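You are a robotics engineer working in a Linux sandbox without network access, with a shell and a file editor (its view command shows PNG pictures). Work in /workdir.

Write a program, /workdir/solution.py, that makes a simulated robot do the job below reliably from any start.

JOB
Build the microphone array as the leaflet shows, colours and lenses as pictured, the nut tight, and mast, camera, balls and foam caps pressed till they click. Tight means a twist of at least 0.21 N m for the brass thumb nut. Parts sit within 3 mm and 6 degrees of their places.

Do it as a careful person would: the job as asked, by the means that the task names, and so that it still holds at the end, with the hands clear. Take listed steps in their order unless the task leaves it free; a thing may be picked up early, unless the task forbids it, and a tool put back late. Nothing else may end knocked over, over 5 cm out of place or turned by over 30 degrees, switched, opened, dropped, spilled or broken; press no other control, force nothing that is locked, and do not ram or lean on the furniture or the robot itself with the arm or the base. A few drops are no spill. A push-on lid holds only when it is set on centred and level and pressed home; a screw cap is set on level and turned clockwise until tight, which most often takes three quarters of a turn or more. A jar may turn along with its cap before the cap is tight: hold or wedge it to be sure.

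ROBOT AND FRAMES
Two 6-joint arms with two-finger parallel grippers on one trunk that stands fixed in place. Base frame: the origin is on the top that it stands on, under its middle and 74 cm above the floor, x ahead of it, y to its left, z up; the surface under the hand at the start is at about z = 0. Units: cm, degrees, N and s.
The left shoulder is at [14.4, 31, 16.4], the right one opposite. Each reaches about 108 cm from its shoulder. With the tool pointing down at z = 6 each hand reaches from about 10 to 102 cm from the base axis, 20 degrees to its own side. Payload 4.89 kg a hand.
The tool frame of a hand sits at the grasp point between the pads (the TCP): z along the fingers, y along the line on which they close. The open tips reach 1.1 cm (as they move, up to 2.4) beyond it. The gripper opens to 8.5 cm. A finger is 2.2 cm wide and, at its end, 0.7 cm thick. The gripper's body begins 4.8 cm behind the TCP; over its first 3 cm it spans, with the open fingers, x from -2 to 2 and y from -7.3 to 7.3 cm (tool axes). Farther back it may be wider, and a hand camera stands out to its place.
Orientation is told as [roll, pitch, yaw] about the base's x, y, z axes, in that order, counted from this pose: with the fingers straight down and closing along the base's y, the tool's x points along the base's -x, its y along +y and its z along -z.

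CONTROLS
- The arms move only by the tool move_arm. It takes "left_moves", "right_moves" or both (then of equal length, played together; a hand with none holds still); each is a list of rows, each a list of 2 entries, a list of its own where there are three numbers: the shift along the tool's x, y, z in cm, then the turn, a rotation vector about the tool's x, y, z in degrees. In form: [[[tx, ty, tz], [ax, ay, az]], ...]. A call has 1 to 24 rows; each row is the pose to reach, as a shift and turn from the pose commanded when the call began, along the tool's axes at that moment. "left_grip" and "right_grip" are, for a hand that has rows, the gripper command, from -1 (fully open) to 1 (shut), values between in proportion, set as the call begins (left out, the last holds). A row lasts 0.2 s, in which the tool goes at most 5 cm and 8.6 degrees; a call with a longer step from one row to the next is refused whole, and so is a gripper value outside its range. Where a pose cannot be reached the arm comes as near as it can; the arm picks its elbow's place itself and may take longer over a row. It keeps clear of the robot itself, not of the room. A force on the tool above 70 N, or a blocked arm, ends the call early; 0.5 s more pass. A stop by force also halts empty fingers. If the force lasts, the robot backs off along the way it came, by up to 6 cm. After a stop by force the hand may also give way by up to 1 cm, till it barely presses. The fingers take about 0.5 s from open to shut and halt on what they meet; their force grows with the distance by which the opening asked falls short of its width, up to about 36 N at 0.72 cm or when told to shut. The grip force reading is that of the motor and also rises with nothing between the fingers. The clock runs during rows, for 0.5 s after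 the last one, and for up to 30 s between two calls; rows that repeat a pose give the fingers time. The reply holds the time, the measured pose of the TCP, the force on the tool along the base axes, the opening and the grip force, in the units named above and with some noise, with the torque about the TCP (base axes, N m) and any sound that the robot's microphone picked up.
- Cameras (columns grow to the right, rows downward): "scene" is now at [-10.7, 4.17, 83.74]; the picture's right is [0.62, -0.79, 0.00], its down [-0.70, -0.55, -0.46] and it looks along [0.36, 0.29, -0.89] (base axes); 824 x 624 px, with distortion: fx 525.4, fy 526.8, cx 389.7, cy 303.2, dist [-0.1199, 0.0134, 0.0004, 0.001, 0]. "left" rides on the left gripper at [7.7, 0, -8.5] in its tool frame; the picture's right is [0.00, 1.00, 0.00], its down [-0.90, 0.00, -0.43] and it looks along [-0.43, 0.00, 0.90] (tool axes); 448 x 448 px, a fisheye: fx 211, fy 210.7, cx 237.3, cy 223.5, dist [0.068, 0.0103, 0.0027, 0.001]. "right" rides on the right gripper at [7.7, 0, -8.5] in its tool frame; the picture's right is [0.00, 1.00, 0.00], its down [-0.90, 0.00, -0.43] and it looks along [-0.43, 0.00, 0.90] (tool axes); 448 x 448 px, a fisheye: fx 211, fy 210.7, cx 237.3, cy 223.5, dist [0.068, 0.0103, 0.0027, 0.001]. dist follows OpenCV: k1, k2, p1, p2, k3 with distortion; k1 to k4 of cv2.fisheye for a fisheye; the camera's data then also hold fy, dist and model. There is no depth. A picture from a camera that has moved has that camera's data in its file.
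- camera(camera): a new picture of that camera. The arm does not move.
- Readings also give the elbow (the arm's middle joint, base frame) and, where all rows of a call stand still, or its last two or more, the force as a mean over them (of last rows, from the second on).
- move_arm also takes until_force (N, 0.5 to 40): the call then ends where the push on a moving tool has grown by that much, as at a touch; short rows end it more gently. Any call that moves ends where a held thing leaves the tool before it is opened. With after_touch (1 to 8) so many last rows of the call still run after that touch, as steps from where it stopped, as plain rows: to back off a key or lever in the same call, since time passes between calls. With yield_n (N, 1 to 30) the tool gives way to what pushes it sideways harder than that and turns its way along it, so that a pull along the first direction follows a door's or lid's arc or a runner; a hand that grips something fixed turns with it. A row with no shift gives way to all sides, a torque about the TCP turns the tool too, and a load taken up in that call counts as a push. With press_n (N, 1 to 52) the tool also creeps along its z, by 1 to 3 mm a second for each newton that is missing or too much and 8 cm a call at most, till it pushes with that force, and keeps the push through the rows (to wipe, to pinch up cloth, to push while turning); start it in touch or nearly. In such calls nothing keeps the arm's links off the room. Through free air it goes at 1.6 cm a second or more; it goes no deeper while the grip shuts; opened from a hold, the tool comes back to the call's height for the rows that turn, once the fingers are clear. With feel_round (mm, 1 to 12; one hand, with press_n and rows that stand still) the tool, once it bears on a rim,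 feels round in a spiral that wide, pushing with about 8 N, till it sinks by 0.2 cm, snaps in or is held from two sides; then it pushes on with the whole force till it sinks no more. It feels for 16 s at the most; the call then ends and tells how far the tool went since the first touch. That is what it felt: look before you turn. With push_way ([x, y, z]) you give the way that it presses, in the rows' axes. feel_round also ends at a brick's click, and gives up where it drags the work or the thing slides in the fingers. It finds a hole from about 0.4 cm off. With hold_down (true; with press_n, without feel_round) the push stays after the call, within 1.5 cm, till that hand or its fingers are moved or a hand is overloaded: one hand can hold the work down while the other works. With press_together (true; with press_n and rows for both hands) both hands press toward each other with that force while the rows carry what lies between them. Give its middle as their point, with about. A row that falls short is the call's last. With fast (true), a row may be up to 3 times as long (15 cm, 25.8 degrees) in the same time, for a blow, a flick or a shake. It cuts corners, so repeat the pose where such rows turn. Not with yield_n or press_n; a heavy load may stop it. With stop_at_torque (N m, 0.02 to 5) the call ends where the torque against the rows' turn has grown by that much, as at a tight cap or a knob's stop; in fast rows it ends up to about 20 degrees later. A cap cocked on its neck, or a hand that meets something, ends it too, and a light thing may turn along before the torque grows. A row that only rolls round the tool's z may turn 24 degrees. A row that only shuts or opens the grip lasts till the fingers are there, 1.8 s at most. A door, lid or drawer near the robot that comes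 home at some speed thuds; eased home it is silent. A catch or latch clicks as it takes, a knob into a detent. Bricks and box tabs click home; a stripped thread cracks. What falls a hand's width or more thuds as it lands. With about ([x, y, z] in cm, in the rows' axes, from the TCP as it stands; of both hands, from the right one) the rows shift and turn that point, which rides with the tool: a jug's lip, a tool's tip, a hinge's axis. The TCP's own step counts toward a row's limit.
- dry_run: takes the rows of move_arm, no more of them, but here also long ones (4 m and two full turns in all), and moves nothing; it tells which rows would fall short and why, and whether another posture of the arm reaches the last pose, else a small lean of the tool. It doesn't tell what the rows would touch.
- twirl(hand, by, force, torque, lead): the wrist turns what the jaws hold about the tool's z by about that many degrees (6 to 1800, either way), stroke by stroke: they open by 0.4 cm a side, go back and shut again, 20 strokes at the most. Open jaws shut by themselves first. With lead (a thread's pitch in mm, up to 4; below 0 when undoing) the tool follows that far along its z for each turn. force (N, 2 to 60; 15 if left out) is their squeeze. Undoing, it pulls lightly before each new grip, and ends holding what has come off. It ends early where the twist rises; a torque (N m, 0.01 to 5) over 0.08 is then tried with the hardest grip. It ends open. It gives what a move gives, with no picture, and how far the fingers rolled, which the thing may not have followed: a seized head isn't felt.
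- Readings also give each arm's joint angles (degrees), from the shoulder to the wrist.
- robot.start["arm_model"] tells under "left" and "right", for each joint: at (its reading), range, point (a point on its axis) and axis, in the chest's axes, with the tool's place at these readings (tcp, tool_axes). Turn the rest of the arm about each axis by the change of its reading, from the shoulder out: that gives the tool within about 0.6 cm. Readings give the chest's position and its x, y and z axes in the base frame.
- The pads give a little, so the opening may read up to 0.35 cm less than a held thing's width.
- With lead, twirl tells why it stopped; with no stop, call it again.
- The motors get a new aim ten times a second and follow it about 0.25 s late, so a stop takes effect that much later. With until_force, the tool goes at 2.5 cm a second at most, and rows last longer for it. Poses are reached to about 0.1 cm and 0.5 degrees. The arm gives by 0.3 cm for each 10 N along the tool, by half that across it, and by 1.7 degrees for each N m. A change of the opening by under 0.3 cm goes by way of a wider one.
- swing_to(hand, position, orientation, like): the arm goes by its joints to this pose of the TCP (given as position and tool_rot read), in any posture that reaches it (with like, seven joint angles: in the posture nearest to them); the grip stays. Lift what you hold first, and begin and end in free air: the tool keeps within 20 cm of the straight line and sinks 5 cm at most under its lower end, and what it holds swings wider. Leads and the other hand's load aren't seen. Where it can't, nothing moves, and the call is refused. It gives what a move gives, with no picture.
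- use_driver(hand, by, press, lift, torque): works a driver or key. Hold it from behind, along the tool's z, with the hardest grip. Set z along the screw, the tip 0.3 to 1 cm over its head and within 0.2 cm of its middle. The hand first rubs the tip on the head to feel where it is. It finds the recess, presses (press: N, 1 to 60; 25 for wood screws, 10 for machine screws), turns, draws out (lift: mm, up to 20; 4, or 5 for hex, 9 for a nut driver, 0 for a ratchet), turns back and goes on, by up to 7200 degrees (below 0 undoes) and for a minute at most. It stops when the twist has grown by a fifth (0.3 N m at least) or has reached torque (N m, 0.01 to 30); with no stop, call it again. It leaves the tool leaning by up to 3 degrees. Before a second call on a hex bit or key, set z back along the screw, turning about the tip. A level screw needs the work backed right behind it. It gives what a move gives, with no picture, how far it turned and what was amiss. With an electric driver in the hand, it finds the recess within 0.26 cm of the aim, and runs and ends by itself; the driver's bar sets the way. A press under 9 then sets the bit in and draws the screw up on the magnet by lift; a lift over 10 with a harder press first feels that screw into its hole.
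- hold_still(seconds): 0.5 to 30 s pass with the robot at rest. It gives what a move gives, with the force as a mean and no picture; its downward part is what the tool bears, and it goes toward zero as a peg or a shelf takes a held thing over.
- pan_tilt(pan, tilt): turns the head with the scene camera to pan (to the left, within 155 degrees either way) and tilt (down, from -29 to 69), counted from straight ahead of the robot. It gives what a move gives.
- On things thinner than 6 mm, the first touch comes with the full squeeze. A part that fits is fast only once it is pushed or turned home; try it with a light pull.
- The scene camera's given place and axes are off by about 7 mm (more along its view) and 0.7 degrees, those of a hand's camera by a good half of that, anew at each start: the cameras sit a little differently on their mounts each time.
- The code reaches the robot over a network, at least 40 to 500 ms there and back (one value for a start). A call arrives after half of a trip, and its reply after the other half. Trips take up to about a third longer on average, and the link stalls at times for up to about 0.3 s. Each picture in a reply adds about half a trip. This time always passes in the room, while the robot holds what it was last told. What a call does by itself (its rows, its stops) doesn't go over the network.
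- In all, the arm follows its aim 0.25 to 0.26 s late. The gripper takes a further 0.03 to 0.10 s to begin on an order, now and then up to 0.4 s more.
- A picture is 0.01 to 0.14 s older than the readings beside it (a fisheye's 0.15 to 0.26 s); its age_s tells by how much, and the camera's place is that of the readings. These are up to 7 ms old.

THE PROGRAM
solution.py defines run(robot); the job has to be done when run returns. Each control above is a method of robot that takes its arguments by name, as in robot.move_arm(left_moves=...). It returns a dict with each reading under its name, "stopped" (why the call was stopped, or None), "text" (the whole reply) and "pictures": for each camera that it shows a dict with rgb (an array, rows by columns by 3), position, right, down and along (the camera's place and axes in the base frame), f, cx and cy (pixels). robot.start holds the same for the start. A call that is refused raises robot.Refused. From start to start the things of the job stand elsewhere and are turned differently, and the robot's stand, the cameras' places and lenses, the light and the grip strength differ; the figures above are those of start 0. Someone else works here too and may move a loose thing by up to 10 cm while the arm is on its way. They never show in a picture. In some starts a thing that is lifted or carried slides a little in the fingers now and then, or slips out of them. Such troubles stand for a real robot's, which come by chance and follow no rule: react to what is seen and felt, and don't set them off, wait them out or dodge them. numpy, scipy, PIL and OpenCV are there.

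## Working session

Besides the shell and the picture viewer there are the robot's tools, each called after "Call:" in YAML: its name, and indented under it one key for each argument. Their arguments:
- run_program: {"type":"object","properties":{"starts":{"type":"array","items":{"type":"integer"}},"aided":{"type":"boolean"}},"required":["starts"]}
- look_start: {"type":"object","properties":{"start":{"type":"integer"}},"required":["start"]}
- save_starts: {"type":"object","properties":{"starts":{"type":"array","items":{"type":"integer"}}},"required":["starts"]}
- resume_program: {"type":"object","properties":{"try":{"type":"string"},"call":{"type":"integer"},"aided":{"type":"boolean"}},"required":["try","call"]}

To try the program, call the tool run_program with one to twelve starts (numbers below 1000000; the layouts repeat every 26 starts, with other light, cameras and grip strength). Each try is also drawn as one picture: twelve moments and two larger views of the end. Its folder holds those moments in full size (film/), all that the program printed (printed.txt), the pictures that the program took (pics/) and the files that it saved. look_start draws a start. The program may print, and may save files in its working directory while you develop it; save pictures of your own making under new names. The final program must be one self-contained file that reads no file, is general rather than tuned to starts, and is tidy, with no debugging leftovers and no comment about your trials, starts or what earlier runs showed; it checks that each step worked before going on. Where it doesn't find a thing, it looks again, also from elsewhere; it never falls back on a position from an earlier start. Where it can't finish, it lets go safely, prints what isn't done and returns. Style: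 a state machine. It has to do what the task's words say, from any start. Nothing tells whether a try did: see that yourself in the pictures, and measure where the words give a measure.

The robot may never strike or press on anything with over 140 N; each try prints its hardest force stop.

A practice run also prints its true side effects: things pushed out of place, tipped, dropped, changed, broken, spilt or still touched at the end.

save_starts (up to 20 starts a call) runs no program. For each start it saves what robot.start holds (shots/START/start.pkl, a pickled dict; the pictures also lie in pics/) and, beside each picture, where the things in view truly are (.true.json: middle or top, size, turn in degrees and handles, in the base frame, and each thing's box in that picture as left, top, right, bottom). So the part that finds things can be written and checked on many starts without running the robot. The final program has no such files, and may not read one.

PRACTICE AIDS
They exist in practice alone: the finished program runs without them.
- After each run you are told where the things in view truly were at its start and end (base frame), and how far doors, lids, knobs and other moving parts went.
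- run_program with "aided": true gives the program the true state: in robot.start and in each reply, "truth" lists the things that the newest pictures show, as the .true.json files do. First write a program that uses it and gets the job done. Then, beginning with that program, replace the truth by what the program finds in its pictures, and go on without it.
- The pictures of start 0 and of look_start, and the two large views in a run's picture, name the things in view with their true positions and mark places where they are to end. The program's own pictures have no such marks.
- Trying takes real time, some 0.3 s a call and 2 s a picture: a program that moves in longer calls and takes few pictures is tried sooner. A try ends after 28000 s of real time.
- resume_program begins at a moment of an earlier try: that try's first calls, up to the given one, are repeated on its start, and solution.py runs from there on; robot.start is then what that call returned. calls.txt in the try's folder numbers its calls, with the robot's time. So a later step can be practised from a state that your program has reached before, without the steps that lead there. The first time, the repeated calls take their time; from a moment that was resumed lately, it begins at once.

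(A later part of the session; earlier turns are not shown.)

```bash
cd /workdir && ls && wc -l src/*.py && cat mk.sh && cat src/45_plan.py
```

```text
__pycache__
dev
lg.sh
lg2.sh
m.png
m1.png
m2.png
m3.png
m4.png
mk.sh
pics
raw.sh
rs.sh
runs
shots
solution.py
src
start0
summ.py
    12 src/00_head.py
   477 src/10_vision.py
    74 src/20_calib.py
    38 src/30_shapes.py
    89 src/32_kinds.py
   332 src/35_scene.py
   194 src/40_arm.py
   245 src/45_plan.py
   603 src/50_build.py
  2064 total
#!/bin/bash
cd /workdir; cat src/*.py dev/dbg.py "$@" > solution.py; python3 -m py_compile solution.py
# ---------------------------------------------------------------- planning grips and ways

HAND_BALLS = np.array(
    [(0, y, -6.8, 2.0) for y in (-2.5, 0, 2.5)]
    + [(0, 0, -11.5, 4.0), (0, 0, -14.5, 4.0), (0, 0, -18, 4.4), (0, 0, -21.5, 4.8), (5, 0, -11.5, 2.5), (8.3, 0, -9.7, 2.8)]
)
LINK_RADIUS, RUN_IN, MOST_LEAN = 5.8, 2.5, 62
LEANS = (0, 10, -10, 20, -20, 30, -30, 45, -45, 60)
HEAD_PILLAR = [column((0, 0), 5.0, 4.0), column((0, 0), 4.0, 80.0)]
WALL = Block(Pose([83, 20, 60]), (10, 120, 60))


@functools.cache
def hand_balls(opening):
    """Middles and radii of balls that outline a hand, in its tool frame."""
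    skins = [
        around(block[:4] * [share, 1, 1], 0.8) for block in finger_blocks(opening) for share in (-1, -0.33, 0.33, 1)
    ]
    points = np.concatenate(skins)
    return np.r_[points, HAND_BALLS[:, :3]], np.r_[np.zeros(len(points)), HAND_BALLS[:, 3]]


def paced(corners, pace):
    """Poses a row apart along the straight lines between corners."""
    path = []
    for first, last in zip(corners, corners[1:]):
        gap = first.gap(last)
        count = int(max(np.linalg.norm(gap[:3]) / pace, np.linalg.norm(gap[3:]) / min(7.5, 2.5 * pace))) + 1
        path += [first.nudged(gap * (row + 1) / count) for row in range(count)]
    return path


class Surroundings:
    """Everything that one arm has to keep clear of while the other arm stands at a pose."""

    def __init__(self, arm, things, other, other_pose):
        blocks = [WALL, *things, *other.pillar, *other.posture(other_pose).links()]
        blocks.append(Block(other_pose * Pose([2, 0, -6]), (9, 7.5, 8.5)))
        self.arm, self.for_links, self.for_hand = arm, Room(blocks), Room(blocks + arm.pillar + HEAD_PILLAR)
        self.for_load = Room(blocks + HEAD_PILLAR + [column(a.shoulder, 9.7, 22.5) for a in (arm, other)])

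    def gaps(self, tool, opening, load=None):
        """Distances to all blocks, with load as points in the tool frame; negative if the pose is out of the question."""
        posture = self.arm.posture(tool)
        points, radii = hand_balls(round(opening, 1))
        points = tool.apply(points)
        if not posture.possible or (points[:, 2] - radii * 1.15).min() < 0.08:
            return np.array([-1.0])
        gaps = [self.for_hand.gaps(points, radii), self.for_links.gaps(posture.balls(), LINK_RADIUS)]
        if load is not None:
            gaps.append(self.for_load.gaps(tool.apply(load)))
        return np.concatenate(gaps)

    def crowding(self, tool, opening, back=UP):
        """What it costs to come down to a pose, in the end against the way back: infinite if something is in the way."""
        cost = 1.5 * self.arm.posture(tool).strain
        for shift, weight in ((0 * back, 2), (1.5 * back, 0.5), (RUN_IN * back + 1.5 * UP, 0.5)):
            gaps = self.gaps(tool.shifted(shift), opening)
            if gaps.min() < 0.08:
                return np.inf
            cost += weight * np.exp(-gaps / 0.45).sum()
        return cost

    def way_up(self, height, opening, load):
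        """Poses that rise by a height and edge away from whatever is near."""
        path = [self.arm.pose]
        for _ in range(int(height / 0.4)):
            onward = [path[-1].shifted(step) for step in (0.4 * UP, *circle(0.4, 0.4))]
            path.append(min(onward, key=lambda pose: np.exp(-np.minimum(self.gaps(pose, opening, load), 2.5) * 2).sum()))
        return path[1:]

    def route(self, goal, opening, load=None, pace=4.2, margin=1.8):
        """The lowest clear way to a pose, as legs: up, across and down. None if there is none."""
        arm, start = self.arm, self.arm.pose

        def clear(poses, least):
            return all(self.gaps(pose, opening, load).min() > least for pose in poses[1::2] + poses[::2])

        @functools.cache
        def upright_leg(end, height):
            top = end.shifted(max(0, height - end.p[2]) * UP)
            poses = arm.sweep(end, top, pace=pace) if top.p[2] > end.p[2] + 0.1 else []
            least = min(margin, self.gaps(end, opening, load).min()) - 0.15
            return top, poses, clear(poses, least)

        heights = np.arange(min(start.p[2], goal.p[2]), 44, 2.5).tolist() or [0]
        bearings = [bearing(pose.p - arm.shoulder) for pose in (start, goal)]
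        radii = (None, 34, 29, 25, 42, 52) if abs(bearings[0] - bearings[1]) > 12 else (None,)
        for height, radius in sorted(itertools.product(heights, radii), key=lambda way: way[0] + 3 * bool(way[1])):
            (first, up, up_clear), (last, down, down_clear) = upright_leg(start, height), upright_leg(goal, height)
            if up_clear and down_clear:
                across = arm.sweep(first, last, radius, pace)
                if clear(across, margin):
                    return [leg for leg in (up, across, down and arm.sweep(last, goal, pace=pace)) if leg]
        return self.winding_route(goal, opening, load, pace)

    def winding_route(self, goal, opening, load, pace, cell=2.5):
        """A way that winds between obstacles, searched among the places of a lattice. None if there is none."""
        start = self.arm.pose
        axes = [start.R] + [pose.R for pose in self.arm.sweep(start, goal)]
        turning = Slerp(np.linspace(0, 1, len(axes)), Rotation.from_matrix(axes))
        ends = np.array([start.p, goal.p])
        end_gaps = np.array([self.gaps(end, opening, load).min() for end in (start, goal)])
        queue, steps = [(0.0, 0, 0.0, (0, 0, 0), [])], list(itertools.product((-1, 0, 1), repeat=3))
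        seen = set()
        while queue and len(seen) < 2500 and end_gaps[1] > 0:
            _, _, cost, node, way = heapq.heappop(queue)
            if node in seen:
                continue
            seen.add(node)
            place = start.p + cell * np.array(node)
            apart = np.linalg.norm(ends - place, axis=1)
            pose = Pose(place, turning(apart[0] / (apart.sum() + 1e-6)).as_matrix())
            gap = self.gaps(pose, opening, load).min()
            if gap < min(0.9, *(end_gaps - 0.15 + 0.1 * apart)):
                continue
            if apart[1] < cell:
                return [paced(way + [pose, goal], pace)]
            for step in steps:
                onward = tuple(np.add(node, step))
                total = cost + cell * np.linalg.norm(step) * (1 + 6 * np.exp(-gap))
                left = np.linalg.norm(start.p + cell * np.array(onward) - goal.p)
                if onward not in seen:
                    heapq.heappush(queue, (total + 2.0 * left, len(seen), total, onward, way + [pose]))
        return None


@dataclasses.dataclass(eq=False)
class Grip:
    """A way to take a part: the tool's pose, the width between the pads and the opening on the way down.

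    use tells what it is good for: to "fit" the part, to "stand" it up elsewhere, or only to "shift" it as it lies.
    """

    tool: Pose
    width: float
    use: str
    cost: float
    opening: float = FULL_OPENING

    @property
    def way_in(self):
        """The last piece of the way, which runs along the fingers."""
        return [self.tool * Pose([0, 0, -RUN_IN]), self.tool]


def closings(part):
    """Lines on which the fingers may close on a part: a point, the tool's yaw and the width."""
    kind, pose, middle = part.kind, part.pose, part.kind.pinch * UP
    if kind.name == "base":
        lines = [(middle + 2.45 * heading(bearing(at)), bearing(at), kind.width) for at, _ in POSTS]
    elif kind.name == "camera":
        lines = [(middle, 0, kind.width), (middle, 90, CAMERA_DEPTH)]
    else:
        lines = [(middle, angle, kind.width) for angle in range(0, 180, 90 if kind.period or part.lying else 15)]
    if kind.name == "cross":
        lines += [(middle + 6.2 * heading(bearing(at)), bearing(at) + 90, CROSS_ARM) for at in RINGS.values()]
    for point, angle, width in lines:
        way = pose.R @ heading(angle)
        if abs(way[2]) < 0.25:
            for side in (-90, 90):
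                yield pose.apply(point), bearing(way) + side, width


def bite(part, point, yaw, lean, width, aside, depth):
    """The tool's pose with its tips aside of and beyond a point, yet off what a fallen part lies on, and how far they are."""
    tool = pointing_down(point, yaw, lean)
    tips = tool.apply([aside, 0, depth])
    tips[2] = max(tips[2], part.bottom * (not part.upright) + 0.15 + 1.1 * abs(tool.R[2, 0]))
    aside, _, depth = (tips - point) @ tool.R
    return Pose(tips - tip_reach(width) * tool.R[:, 2], tool.R), aside, depth


def pinches(part, leans):
    """Grips across a part's own axes, with their prices.

    A fallen part is pinched so that the hand can lean the other way and stand it up, or a flipped one on its side.
    """
    kind = part.kind
    bites = [(0, kind.depth)] + [(aside, 0.3) for aside in (-0.7, 0, 0.7) if not part.upright]
    for (point, yaw, width), lean, offsets in itertools.product(closings(part), leans, bites):
        tool, aside, depth = bite(part, point, yaw, lean, width, *offsets)
        slant = 180 - (part.pose.inverse() * tool).tilt - 90 * (part.pose.tilt > 135)
        price = max(abs(lean), slant) / 12 + 2.0 * (width != kind.width)
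        if not part.upright:
            price += 0.5 * abs(aside) + 2 * max(0, 0.6 - depth)
        if slant < (17 if kind.name == "cross" else MOST_LEAN) and abs(aside) < 0.9 and depth > 0.2 * (not part.upright):
            makeshift = not part.upright or (kind.name == "cross" and width == CROSS_ARM)
            yield Grip(tool, width, "stand" if makeshift else "fit", price)


def snatches(part):
    """Grips from any side on a small part that is hemmed in, with their prices; the narrowest are best."""
    hull = part.pose.apply(part.kind.shape.hull)
    pinch = part.pose.apply(part.kind.pinch * UP) if part.kind.name == "ball" else part.middle
    for yaw, lean, aside in itertools.product(range(0, 360, 15), (0, 20, -20), (-0.75, 0, 0.75)):
        way = heading(yaw + 90)
        across = (hull - pinch) @ way
        width = np.ptp(across)
        tool, aside, depth = bite(part, pinch + way * (across.max() - width / 2), yaw, lean, width, aside, 0.5)
        if width < 6.5 and abs(aside) < 0.9 and depth > 0.2:
            yield Grip(tool, width, "shift", 5 + width + abs(lean) / 12 + 0.5 * abs(aside))


def grips(part, surroundings, leans):
    """The grips on a part for which there is room, best first."""
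    arm, own = surroundings.arm, Room(part.blocks)

    def with_room(candidates):
        for grip in (grip for grip in candidates if arm.posture(grip.tool).possible):
            swing = abs(arm.posture(grip.tool).roll - arm.posture(arm.pose).roll)
            choices = []
            for spare, risk in ((1.5, 0.0), (0.8, 0.5)):
                opening = min(FULL_OPENING, grip.width + spare)
                points, radii = hand_balls(round(opening, 1))
                if own.gaps(grip.tool.apply(points), radii).min() > 0.08:
                    choices.append((surroundings.crowding(grip.tool, opening, -grip.tool.R[:, 2]) + risk, opening))
            crowding, grip.opening = min(choices, default=(np.inf, 0))
            grip.cost += crowding + swing / 600
            if np.isfinite(grip.cost):
                yield grip

    found = list(with_room(pinches(part, leans)))
    if len(leans) > 1 and len(found) < 8 and part.kind.tumbles:
        found += with_room(snatches(part))
    return sorted(found, key=lambda grip: grip.cost)


def placings(seats, hold, opening, surroundings, facing, most_lean):
    """The seats at which the hand has room with a part in it, best first, each with its cost.

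    The hand's camera had best be on the side of the point facing.
    """
    found = []
    for seat in seats:
        tool = seat * hold.inverse()
        if 180 - tool.tilt < most_lean and surroundings.arm.posture(tool).possible:
            swing = abs(surroundings.arm.posture(tool).roll - surroundings.arm.posture(surroundings.arm.pose).roll)
            cost = surroundings.crowding(tool, opening) + swing / 400
            if facing is not None and np.linalg.norm((facing - seat.p)[:2]) > 3:
                cost -= 0.8 * min(0.7, unit((facing - seat.p)[:2]) @ tool.R[:2, 0])
            found.append((cost, seat))
    return sorted((placing for placing in found if np.isfinite(placing[0])), key=lambda placing: placing[0])
```

```bash
cd /workdir && cat src/50_build.py
```

```text
# ---------------------------------------------------------------- the job

OVERHEAD = 36.0
PARKS = {
    "left": (pointing_down((-2, 86, 48), 130), pointing_down((12, 8, 64), -55)),
    "right": (pointing_down((30, -55, 48), 0),),
}
OVERVIEWS = {"left": ((34, 62, 20), (32, 42, 170)), "right": ((46, -8, 0), (46, -12, 170))}
SURVEYS = {
    "left": ((32, 62, 20), (32, 79, 0), (28, 74, 160), (22, 76, 90), (12, 78, 60), (20, 76, -40)),
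    "right": ((48, 6, 0), (34, 0, 0), (22, 4, 30), (32, 18, 0), (22, 20, 100), (20, 26, 160), (31, 34, 0), (28, 38, -80)),
}
CALIBRATION = ((4, 0, 24, 0), (-2, 0, 14, -90), (-4, 2, 16, 110), (4, 3, 12, 20))
MOST_TROUBLES, MOST_GRIPS, MOST_SEARCHES, MOST_STATES = 10, 10, 4, 900
TWIST, PITCH = 0.3, 0.125


class Builder:
    """The state machine: each state is a method that does one thing and returns the next state."""

    def __init__(self, robot):
        readings = dict(robot.start)
        self.robot = robot
        self.left, self.right = Arm(robot, "left", readings), Arm(robot, "right", readings)
        self.scene = Scene(self.left.pillar + self.right.pillar + HEAD_PILLAR)
        self.steps, self.arm, self.station = list(STEPS), self.right, None
        self.part = self.grip = self.hold = self.seat = None
        self.relay, self.work_lost, self.left_undone = False, False, []
        self.begin_step()

    def begin_step(self):
        self.troubles = self.searches = self.gripped = self.misses = 0
        self.failed, self.lost_at = [], None

    def run(self):
        state = self.get_bearings
        for _ in range(MOST_STATES):
            try:
                state = state()
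            except (Trouble, self.robot.Refused) as trouble:
                print(f"{state.__name__}: {trouble}")
                self.troubles += 1
                state = self.recover if self.troubles < MOST_TROUBLES else None
            if state is None:
                break
        self.finish()

    # ------------------------------------------------------------ getting about

    @property
    def step(self):
        return self.steps[0]

    def other(self, arm):
        return self.left if arm is self.right else self.right

    def nearer_arm(self, part):
        return self.left if part.middle[1] > self.left.shoulder[1] + 6 else self.right

    def surroundings(self, arm, without=None, other_pose=None):
        other = self.other(arm)
        return Surroundings(arm, self.scene.blocks(without), other, other_pose or other.pose)

    def load(self, arm):
        """Points of the held part in the tool frame."""
        if self.hold is None or arm is not self.arm:
            return None
        hull = self.part.kind.shape.hull
        return self.hold.apply(hull[:: 1 + len(hull) // 250])

    def travel(self, arm, goal, opening=None, onward=()):
        """Go to a pose by a clear way, if there is one and the poses onward can be reached from there."""
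        heavy = self.hold is not None and self.part.kind.name == "base"
        widest = max(arm.opening, opening or 0)
        legs = self.surroundings(arm).route(goal, widest, self.load(arm), 1.6 if heavy else 4.2)
        if legs is None or not arm.can_follow([pose for leg in legs for pose in leg], onward):
            return False
        for leg in legs:
            arm.follow(leg, opening)
        return True

    def park(self, arm, goal):
        """Move an arm out of the other's way, over the front of the robot if the way there is long."""
        if np.linalg.norm(arm.pose.p - goal.p) < 2 or self.travel(arm, goal):
            return
        for side in (0, -20, 20):
            between = pointing_down(arm.shoulder + 38 * heading(side + 25 * arm.sign) + 28 * UP, 25 * arm.sign)
            if self.travel(arm, between) and self.travel(arm, goal):
                return
        raise Trouble(f"the {arm.side} arm finds no way to stand aside")

    def park_for(self, arm):
        """Where the other arm waits while this one works; the base lies close under the left shoulder."""
        parks = PARKS[self.other(arm).side]
        return parks[0] if self.scene.named("base", "fitted") else parks[-1]

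    def take_over(self, arm):
        """Make an arm the working one, with the other out of its way."""
        if arm is self.arm and np.linalg.norm(self.other(arm).pose.p - self.park_for(arm).p) > 2:
            self.park(arm, PARKS[arm.side][0])
        self.park(self.other(arm), self.park_for(arm))
        self.arm = arm

    def view_from(self, arm, place, yaw):
        """Take a picture from a place, or from near it if there is no room; a list of one view or none."""
        for rise, swing in itertools.product((0, 6, 12), (0, 45, -45, 90, -90, 180)):
            goal = pointing_down(np.add(place, rise * UP), yaw + swing)
            if self.surroundings(arm).gaps(goal, FULL_OPENING).min() > 2.5 and self.travel(arm, goal, FULL_OPENING):
                return [arm.look()]
        return []

    def views_round(self, place, spread, height, swing=0):
        """Pictures of a place from three sides, with the camera at a distance to the side of it."""
        yaws = np.array([0, 120, -120]) + self.arm.posture(self.arm.pose).swivel + swing
        stands = [([*(place + (8 - spread) * heading(yaw))[:2], height], yaw) for yaw in yaws]
        return [view for stand in stands for view in self.view_from(self.arm, *stand)]

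    def survey(self, arm):
        self.take_over(arm)
        return [view for x, y, yaw in SURVEYS[arm.side] for view in self.view_from(arm, (x, y, 22), yaw)]

    def free_spots(self, reach, arms):
        """Spots with bare table round them that the arms reach with ease."""
        spots, bare = self.scene.free_table
        roomy = [(spot, room) for spot, room in zip(spots, bare) if room > reach and in_work_area(spot)]
        return [
            (spot, room)
            for spot, room in roomy
            if all(28 < arm.posture(pointing_down(spot + z * UP)).stretch < 72 for arm in arms for z in (3, 16))
        ]

    # ------------------------------------------------------------ looking round

    def get_bearings(self):
        """From above everything, find the leaflet and a free spot to build on."""
        views, arms = [], (self.left, self.right)
        self.scene.leaflet = [Block(Pose([52, 40, 14]), (22, 35, 14))]
        for arm in arms:
            arm.rise(max(0, OVERHEAD - arm.pose.p[2]))
        for arm in reversed(arms):
            for x, y, yaw in OVERVIEWS[arm.side]:
                views += self.view_from(arm, (x - 2 * self.troubles, y, OVERHEAD), yaw + 25 * self.troubles)
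            self.park(self.right, PARKS["right"][0])
        self.arm = self.left
        if not views or not self.scene.find_leaflet(views):
            raise Trouble("the leaflet was not seen")
        self.scene.chart_table(views)
        spots = self.free_spots(9.0, arms)
        if not spots:
            raise Trouble("no room to build was seen")
        self.station = standing(max(spots, key=lambda spot: spot[1])[0])
        self.scene.fence_off(self.station.p)
        return self.take_stock

    def take_stock(self):
        """Measure how each hand camera sits, then find all parts."""
        views = []
        for arm in (self.left, self.right):
            seen = self.survey(arm) if arm is self.left else []
            self.take_over(arm)
            close = []
            for x, y, z, yaw in CALIBRATION:
                close += self.view_from(arm, self.station.p + [x, y, z], yaw + 30 * self.troubles)
            mounting, misfit = calibrate(close, arm.mounting) if len(close) > 2 else (None, np.inf)
            if misfit > 0.06:
                raise Trouble(f"the {arm.side} camera could not be calibrated")
            arm.mounting = mounting
            for view in seen:
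                view.remount(mounting)
            views += seen + close + (self.survey(arm) if arm is self.right else [])
        high = [view for view in views if view.eye[2] > 28]
        self.scene.find_leaflet(high)
        self.scene.review(high)
        self.scene.chart_table(high)
        return self.choose_station

    def choose_station(self):
        """Choose the spot for the base at which the arms have most room for all the steps."""
        base = next(iter(self.scene.named("base", "loose")), None)
        room = Room([WALL, *HEAD_PILLAR, *self.scene.blocks(base)])
        work = set()
        for step in STEPS:
            grasp = step.seat.p + (KIT[step.name].pinch + CROSS_HEIGHT * (step.frame == "cross")) * UP
            work |= {(self.nearer_arm(part), tuple(grasp)) for part in self.scene.named(step.name, "loose")}

        def merit(station):
            tools = [(arm, pointing_down(station.apply(grasp))) for arm, grasp in work]
            balls = [np.r_[arm.posture(tool).balls(), tool.apply(HAND_BALLS[3:7, :3])] for arm, tool in tools]
            elbow_room = min((room.gaps(points, LINK_RADIUS).min() for points in balls), default=0)
            return 2 * min(elbow_room, 3) + room.gaps(station.apply(PLATE_RIM), 1.5).min() - 0.05 * station.p[0]

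        stations = [standing(spot, -90) for spot, _ in self.free_spots(8.4, (self.left, self.right))]
        stations = [station for station in stations if room.gaps(station.p[None] + UP, 9.0).min() > 0]
        if not stations:
            raise Trouble("no room to build was seen")
        self.station = max(stations, key=merit)
        self.begin_step()
        return self.choose

    def search(self):
        """Look for the part that is due: round the place where it was last known, then everywhere."""
        self.searches += 1
        if self.searches > MOST_SEARCHES:
            print(f"search: no {self.step.name} can be found or reached")
            return None
        if self.searches > 1:
            self.scene.fallen.add(KIT[self.step.name])
        if self.lost_at is not None and self.searches < 3:
            views = self.views_round(self.lost_at, *((7, 20, 0), (16, 20, 60))[self.searches - 1])
        else:
            views = self.survey(self.arm) + self.survey(self.other(self.arm))
        if views:
            self.scene.review(views)
        return self.search if KIT[self.step.name] in self.scene.lacking() and self.searches < 2 else self.choose

    def find_work(self):
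        """Find what is built so far anew, by its topmost flat part."""
        guide = (self.scene.named("cross", "fitted") or self.scene.named("base", "fitted"))[0]
        views = self.views_round(guide.pose.p, 5, 18 + guide.top, 40 * self.troubles)
        found = sightings(Chart(views), guide.kind, Pose(guide.pose.p * UP), lambda part: True) if views else []
        if not found:
            raise Trouble(f"the {guide.kind.name} was not found")
        self.move_work(max(found, key=lambda sighting: sighting[0])[1].pose * guide.pose.inverse())
        self.work_lost = False
        return self.choose

    def move_work(self, change):
        self.station = change * self.station
        for part in self.scene.parts:
            if part.state == "fitted":
                part.pose = change * part.pose

    # ------------------------------------------------------------ taking a part

    def seats(self):
        """The poses in which the part that is due fits on its seat."""
        step = self.step
        frame = self.station if step.frame == "station" else self.scene.named(step.frame, "fitted")[0].pose
        yaws = range(0, 360, {0: 15, 90: 90}.get(KIT[step.name].period, 360))
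        return [frame * step.seat * standing((0, 0, 0), yaw) for yaw in yaws]

    def stopovers(self, grip, hold):
        """Poses on free table nearby in which the part may be put down for a new grip."""
        part, kind = self.part, self.part.kind
        rests = [kind.resting()]
        if grip.use == "shift":
            rests = [part.pose.shifted(-np.r_[part.middle[:2], part.bottom])]
        elif part.pose.tilt > 135:
            rests = [kind.resting(90, side - bearing(hold.R[1])) for side in (-90, 90)]
        turned = [standing((0, 0, 0), yaw) * rest for rest in rests for yaw in range(0, 360, 30)]
        extents = [np.abs(rest.apply(kind.shape.hull)[:, :2]).max() + 0.8 for rest in turned]
        outline = kind.shape.hull[:: 1 + len(kind.shape.hull) // 60]
        room, surroundings = Room(self.scene.blocks(part)), self.surroundings(self.arm, part)
        near = (self.arm.pose if self.hold else part.pose).p
        spots, found = [], []
        for spot, bare in sorted(self.free_spots(min(extents), [self.arm]), key=lambda spot: np.linalg.norm(spot[0] - near)):
            retake = pointing_down(spot + 3 * UP, self.arm.posture(pointing_down(spot)).swivel)
            crowded = room.gaps(spot[None] + UP, 5.0).min() < 3 or surroundings.gaps(retake, 5.0).min() < 2.5
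            if crowded or any(np.linalg.norm(spot - other) < 6 for other in spots):
                continue
            poses = [rest.shifted(spot) for rest, extent in zip(turned, extents) if extent < bare]
            poses = [pose for pose in poses if room.gaps(pose.apply(outline)).min() > 2]
            spots, found = spots + [spot] * bool(poses), found + poses
            if len(spots) == 3:
                break
        return found

    def perches(self):
        """Poses on the nut nearby for a cross that lies flat: from there the fingers get a deep hold of it."""
        part = self.part
        if part.kind.name != "cross" or part.middle[2] > 1 or self.gripped > 3:
            return []
        nuts = [nut for nut in self.scene.named("nut", "loose") if np.linalg.norm(nut.middle - part.middle) < 32]
        poses = [standing([*nut.middle[:2], nut.top], yaw) for nut in nuts if not nut.lying for yaw in range(0, 360, 15)]
        room = self.surroundings(self.arm, part).for_load
        return [pose for pose in poses if room.gaps(pose.apply(CROSS.hull[::5]) + 2.2 * UP).min() > 2]

    def placings(self, grip, hold, relay):
        """Where a part held so can be put: on its seat, or as a relay on a stopover."""
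        surroundings, opening = self.surroundings(self.arm, self.part), min(FULL_OPENING, grip.width + 1.0)
        if relay and self.step.name != "base":
            perched = placings(self.perches(), hold, opening, surroundings, None, MOST_LEAN)
            return perched or placings(self.stopovers(grip, hold), hold, opening, surroundings, None, MOST_LEAN)
        most_lean = {"nut": 1.5, "cross": 15}.get(self.step.name, MOST_LEAN)
        return placings(self.seats() * (grip.use == "fit"), hold, opening, surroundings, self.station.p, most_lean)

    def choose(self):
        """Choose the part and the arm for the step that is due."""
        if not self.steps:
            return None
        if self.work_lost:
            return self.find_work
        if self.gripped >= MOST_GRIPS:
            print(f"choose: the {self.step.name} has been taken too often")
            return None
        options = []
        for leans in (LEANS[:1], LEANS):
            for part, arm in itertools.product(self.scene.named(self.step.name, "loose"), (self.left, self.right)):
< truncated lines 299-303 >
...reak
        if not options:
            return self.search
        _, self.part, arm = min(options, key=lambda option: option[0])
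        self.take_over(arm)
        return self.approach

    def hover(self, grip):
        """The pose over a grip at which the fingertips are well above the part."""
        entry = grip.way_in[0]
        tips = entry.apply([0, 0, tip_reach(grip.opening)])[2]
        return entry.shifted(max(self.part.top + 2.6 - tips, 4.0 if self.part.kind.shape.reach > 15 else 0) * UP)

    def approach(self):
        """Go over the part with the best grip that also lets it be put in place."""
        arm, part = self.arm, self.part
        surroundings = self.surroundings(arm, part)
        found = grips(part, surroundings, LEANS[:1])
        if not found or found[0].cost > 0.8 or self.troubles:
            found = grips(part, surroundings, LEANS)
        reachable = functools.cache(lambda grip: arm.can_reach(grip.way_in))
        for self.relay in (True, False) if self.perches() else (False, True):
            for grip in filter(reachable, (grip for grip in found[:80] if self.relay or grip.use == "fit")):
                fits = self.placings(grip, grip.tool.inverse() * part.pose, self.relay)
                if fits and self.travel(arm, self.hover(grip), grip.opening, grip.way_in):
                    self.grip = grip
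                    return self.sight
        self.failed.append((part, arm))
        raise Trouble(f"there is no way to take the {part.kind.name}")

    def sight(self):
        """Look at the part from close by and correct the grip; plan anew if things have moved."""
        arm, part, kind = self.arm, self.part, self.part.kind
        view, known = arm.look(), set(self.scene.parts)
        fit = fit_shape([view], kind.shape, part.pose, part.free, 0.5, 6)
        if kind.name == "camera" and kind in self.scene.fallen:
            other = fit_shape([view], kind.shape, part.overturned, part.free, 0.8, 6)
            if other.support > max(0.48, fit.support):
                part.pose = other.pose
                raise Trouble("the camera lies the other way round")
        seen = Part(kind, fit.pose)
        if fit.support < 0.52 - 0.17 * seen.likeness(view) or not seen.shows_in(view):
            self.lose(part.middle)
            raise Trouble(f"the {kind.name} is not where it was")
        change = fit.pose * part.pose.inverse()
        part.pose = fit.pose
        self.scene.review([view])
        self.grip.tool = change * self.grip.tool
        if set(self.scene.parts) != known or self.surroundings(arm, part).gaps(self.grip.tool, self.grip.opening).min() < 0:
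            raise Trouble(f"things near the {kind.name} have moved")
        return self.take

    def lose(self, place):
        """Forget the part in hand or in view; it is to be looked for round a place."""
        self.scene.parts.remove(self.part)
        if self.gripped:
            self.scene.fallen.add(self.part.kind)
        self.hold, self.lost_at, self.searches = None, place, 0

    def take(self):
        """Come down, close the fingers and measure how the part sits in them."""
        arm, part, grip, kind = self.arm, self.part, self.grip, self.part.kind
        self.gripped += 1
        arm.align(self.hover(grip), 0.2)
        met = any(arm.go(pose, 0.5, until_force=6) for pose in grip.way_in)
        if not met:
            arm.align(grip.tool, 0.15)
            arm.set_opening(0)
            if grip.use == "shift" and arm.opening > 1.0:
                grip.width = arm.opening
        if met or not -0.6 < arm.opening - grip.width < 0.35:
            arm.set_opening(grip.opening)
            self.lose(part.middle)
            raise Trouble(f"the fingers did not get hold of the {kind.name}")
        view, level = arm.look(), standing(grip.tool.p, grip.tool.yaw)
        squeezed = (level.inverse() * arm.pose).p[1] * level.R[:, 1]
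        part.pose = part.pose.nudged(np.r_[squeezed, wrap(arm.pose.yaw - level.yaw) * UP])
        if kind.name == "camera" and part.upright and grip.width == kind.width:
            part.pose = face_forward([view], part.pose)
        fit = fit_shape([view], kind.shape, part.pose, (0,), 0.25, basis=level.R)
        self.hold = arm.pose.inverse() * (fit.pose if fit.support > 0.4 else part.pose)
        part.state = "held"
        return self.lift

    # ------------------------------------------------------------ putting it in place

    def over(self, seat, height):
        return (seat * self.hold.inverse()).shifted(height * UP)

    def lift(self):
        arm, name = self.arm, self.step.name
        if name == "base" or (name == "cross" and not self.part.upright):
            arm.rise(1.2, 0.3)
            arm.follow(self.surroundings(arm).way_up(4.0, arm.opening, self.load(arm)))
        elif "microphone" in name:
            arm.rise(4.0, 0.8)
        else:
            arm.go(self.grip.way_in[0], 0.8)
        return self.carry

    def carry(self):
        """Bring the part over its seat, above all that is built so far, or else over free table."""
        arm, step = self.arm, self.step
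        built = max((part.top for part in self.scene.parts if part.state == "fitted"), default=0)
        for self.relay in (self.relay, not self.relay):
            for _, seat in self.placings(self.grip, self.hold, self.relay)[:8]:
                height = 2.2 if self.relay else max(step.entry + 2.0, built + 0.8 - seat.p[2])
                if self.travel(arm, self.over(seat, height), onward=[self.over(seat, 0)]):
                    self.seat = seat
                    return self.set_down if self.relay or step.name == "base" else self.aim
        raise Trouble(f"there is no way to bring the {step.name}")

    def set_down(self):
        """Put the part on the table and let go of it; look for it anew unless it is clear how it stands."""
        arm, part = self.arm, self.part
        self.lower()
        facing_unknown = part.kind.name == "camera" and not part.upright
        part.pose = Pose([*(arm.pose * self.hold).p[:2], self.seat.p[2]], self.seat.R)
        self.let_go()
        if facing_unknown or not part.upright:
            self.lose(part.middle)
            return self.search
        fit = fit_shape([arm.look()], part.kind.shape, part.pose, part.free, 0.6, 4)
        if fit.support < 0.45:
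            self.lose(part.middle)
            raise Trouble(f"the {part.kind.name} does not stand where it was put")
        part.pose = fit.pose
        return self.next_step if part.kind.name == "base" else self.choose

    def lower(self):
        """Go straight down until the table bears the held part."""
        arm = self.arm
        height = (arm.pose * self.hold).apply(self.part.kind.shape.hull)[:, 2].min()
        if self.part.kind.name != "base":
            arm.go(arm.pose.shifted(-(height + 1.5) * UP), 0.2, until_force=3)
            return
        arm.rise(-height, 0.3)
        for _ in range(8):
            arm.rest()
            if arm.force[2] > -2:
                break
            arm.rise(min(-0.15, 0.03 * arm.force[2]), 0.15)

    def let_go(self):
        arm, part = self.arm, self.part
        if arm.force[2] > 3:
            arm.rise(0.03 * (arm.force[2] - 2), 0.2)
        arm.set_opening(min(FULL_OPENING, self.grip.width + 1.0))
        self.hold, part.state = None, "loose"
        tips = arm.pose.apply([0, 0, tip_reach(arm.opening)])[2]
        arm.rise(max(part.top + 2.2 - tips, 3.0), 1.0)

    def screens(self, without):
        shown = [(part.kind.shape, part.pose) for part in self.scene.parts if part.state == "fitted" and part is not without]
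        return shown + ([(self.part.kind.shape, self.arm.pose * self.hold)] if self.hold else [])

    def measure_hold(self, view):
        """Find out how the part has slid across or along the fingers; the wide cross may also have tipped."""
        arm, kind = self.arm, self.part.kind
        held, tipping = arm.pose * self.hold, ()
        pinch = standing(held.apply(kind.pinch * UP), arm.pose.yaw)
        if kind.name == "cross":
            tipped = (pinch * Pose(axes=turn([0, angle, 0])) * pinch.inverse() * held for angle in sorted(range(-72, 73, 3), key=abs))
            held, tipping = max(tipped, key=lambda pose: Part(kind, pose).likeness(view)), (4,)
        fit = fit_shape([view], kind.shape, held, (0, *tipping), 0.5, 3, basis=pinch.R)
        along = fit_shape([view], kind.shape, held, (2, *tipping), 1.1, 3, basis=pinch.R)
        if abs(along.pose.p[2] - held.p[2]) > 0.25 and along.support > fit.support - 0.03:
            fit = along
        self.hold = arm.pose.inverse() * (fit.pose if fit.support > 0.4 else held)

    def aim(self):
        """Measure where the part and its seat are now."""
        arm, step = self.arm, self.step
        view, guide = arm.look(), self.scene.named(step.guide, "fitted")[0]
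        self.measure_hold(view)
        if (arm.pose * self.hold).tilt > 7:
            raise Trouble(f"the {step.name} has tipped in the fingers")
        free = SLIDE if step.guide == "mast" else SLIDE_TURN
        fit = fit_shape([view], guide.kind.shape, guide.pose, free, 0.4, 3, self.screens(guide))
        if fit.support < 0.4 or not Part(guide.kind, fit.pose).shows_in(view, 0.6):
            self.work_lost = True
            raise Trouble(f"the {step.guide} is not where it was")
        change = fit.pose * guide.pose.inverse()
        self.move_work(change)
        self.seat = change * self.seat
        return self.insert

    def height(self):
        return (self.arm.pose * self.hold).p[2] - self.seat.p[2]

    def seated(self):
        return any("snap" in sound for sound in self.arm.sounds) if self.step.clicks else -0.48 < self.height() < 0.3

    def insert(self):
        """Push the part straight down onto its seat; feel round for the way in if it catches on a rim."""
        arm, step = self.arm, self.step
        arm.sounds.clear()
        if not arm.go(self.over(self.seat, step.entry + 0.5), 0.5, until_force=4):
            arm.align(self.over(self.seat, step.entry + 0.5))
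            arm.go(self.over(self.seat, -0.7), 0.15, until_force=4 if step.name == "nut" else 7)
        sag = self.height() - step.entry
        if 0.3 < sag < 1.3 and not self.misses:
            self.hold = arm.pose.inverse() * (arm.pose * self.hold).shifted(-sag * UP)
        elif not self.seated() and 0.2 < self.height() < step.entry + 0.5:
            arm.press(9, feel_round=5)
        if not self.seated() and self.height() < max(0.4, step.entry - 0.2):
            arm.press(12 if step.frame == "cross" else 20, yield_n=2)
        if self.seated():
            return self.tighten if step.name == "nut" else self.release
        self.misses += 1
        if self.misses % 2 == 0:
            raise Trouble(f"the {step.name} stopped {self.height():.2f} cm over its seat")
        arm.rise(step.entry + 2.0 - self.height(), 0.4)
        return self.aim

    def tighten(self):
        """Screw the nut down until the twist has risen; a nut that locks too early is taken off again."""
        arm, axis, turned = self.arm, self.arm.pose.p[:2], 0.0
        for _ in range(7):
            reply = arm.call("twirl", hand=arm.side, by=720, force=15, lead=10 * PITCH, torque=TWIST)
            turned += abs(reply["fingers rolled"])
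            if "torque asked" in (reply["stopped"] or ""):
                break
            arm.align(pointing_down([*axis, arm.pose.p[2]], arm.pose.yaw), 0.1)
        else:
            self.left_undone.append("tightening the nut")
        if turned * PITCH / 360 < THREAD - 0.25:
            arm.call("twirl", hand=arm.side, by=-min(1800, turned + 360), force=15, lead=-10 * PITCH)
            arm.set_opening(0)
            raise Trouble("the nut locked before it was down")
        self.seat = self.seat.shifted(-THREAD * UP)
        return self.release

    def release(self):
        """Let go, draw back and see that the part stays on its seat; one that only rests there has to sit square."""
        part, shape = self.part, self.part.kind.shape
        part.pose, self.grip.tool = self.seat, self.arm.pose
        self.let_go()
        fit = fit_shape([self.arm.look()], shape, part.pose, SLIDE, 0.25, 0, self.screens(part))
        square = fit.support > 0.58 and np.linalg.norm(fit.pose.p - part.pose.p) < 0.2 + shape.reach / 300
        if not (square or self.step.clicks or self.step.name == "nut" or self.gripped > 2):
            return self.take_back
        if fit.support < 0.35:
            self.lose(part.middle)
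            raise Trouble(f"the {part.kind.name} is not on its seat")
        return self.next_step

    def take_back(self):
        """Take hold again of a part that does not sit square."""
        arm, part, width = self.arm, self.part, self.grip.width
        self.gripped += 1
        if not arm.go(self.grip.tool, 0.4, until_force=4):
            arm.set_opening(0)
        if abs(arm.opening - width) < 0.6:
            self.hold, part.state = self.grip.tool.inverse() * self.seat, "held"
        else:
            arm.set_opening(width + 1.0)
            self.lose(part.middle)
        raise Trouble(f"the {part.kind.name} does not sit square")

    def next_step(self):
        self.part.state = "fitted"
        self.steps.pop(0)
        self.begin_step()
        return self.choose

    # ------------------------------------------------------------ trouble and the end

    def recover(self):
        """Get clear, then go on from what is still known."""
        arm = self.arm
        if self.hold is not None and arm.opening < self.grip.width - 0.7:
            self.lose(arm.pose.p)
        if self.hold is not None:
            if self.seat is not None and np.linalg.norm(((arm.pose * self.hold).p - self.seat.p)[:2]) < 1.5:
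                arm.rise(max(0, self.step.entry + 2.0 - self.height()), 0.4)
            self.relay = True
            return self.carry
        arm.rise(np.clip(14 - arm.pose.p[2], 0, 6), 1.0)
        if not self.scene.parts:
            return self.get_bearings if self.station is None else self.take_stock
        return self.search if self.lost_at is not None and not self.searches else self.choose

    def finish(self):
        """Put down what is still held, take the hands away and tell what is not done."""
        try:
            if self.hold is not None:
                self.lower()
                self.part.pose = self.arm.pose * self.hold
                self.let_go()
            for arm in (self.arm, self.other(self.arm)):
                self.park(arm, PARKS[arm.side][0])
        except (Trouble, self.robot.Refused) as trouble:
            print(f"finish: {trouble}")
        self.left_undone += [f"fitting the {step.name}" for step in self.steps]
        if self.left_undone:
            print("Not done:", ", ".join(self.left_undone))


def run(robot):
    Builder(robot).run()
```

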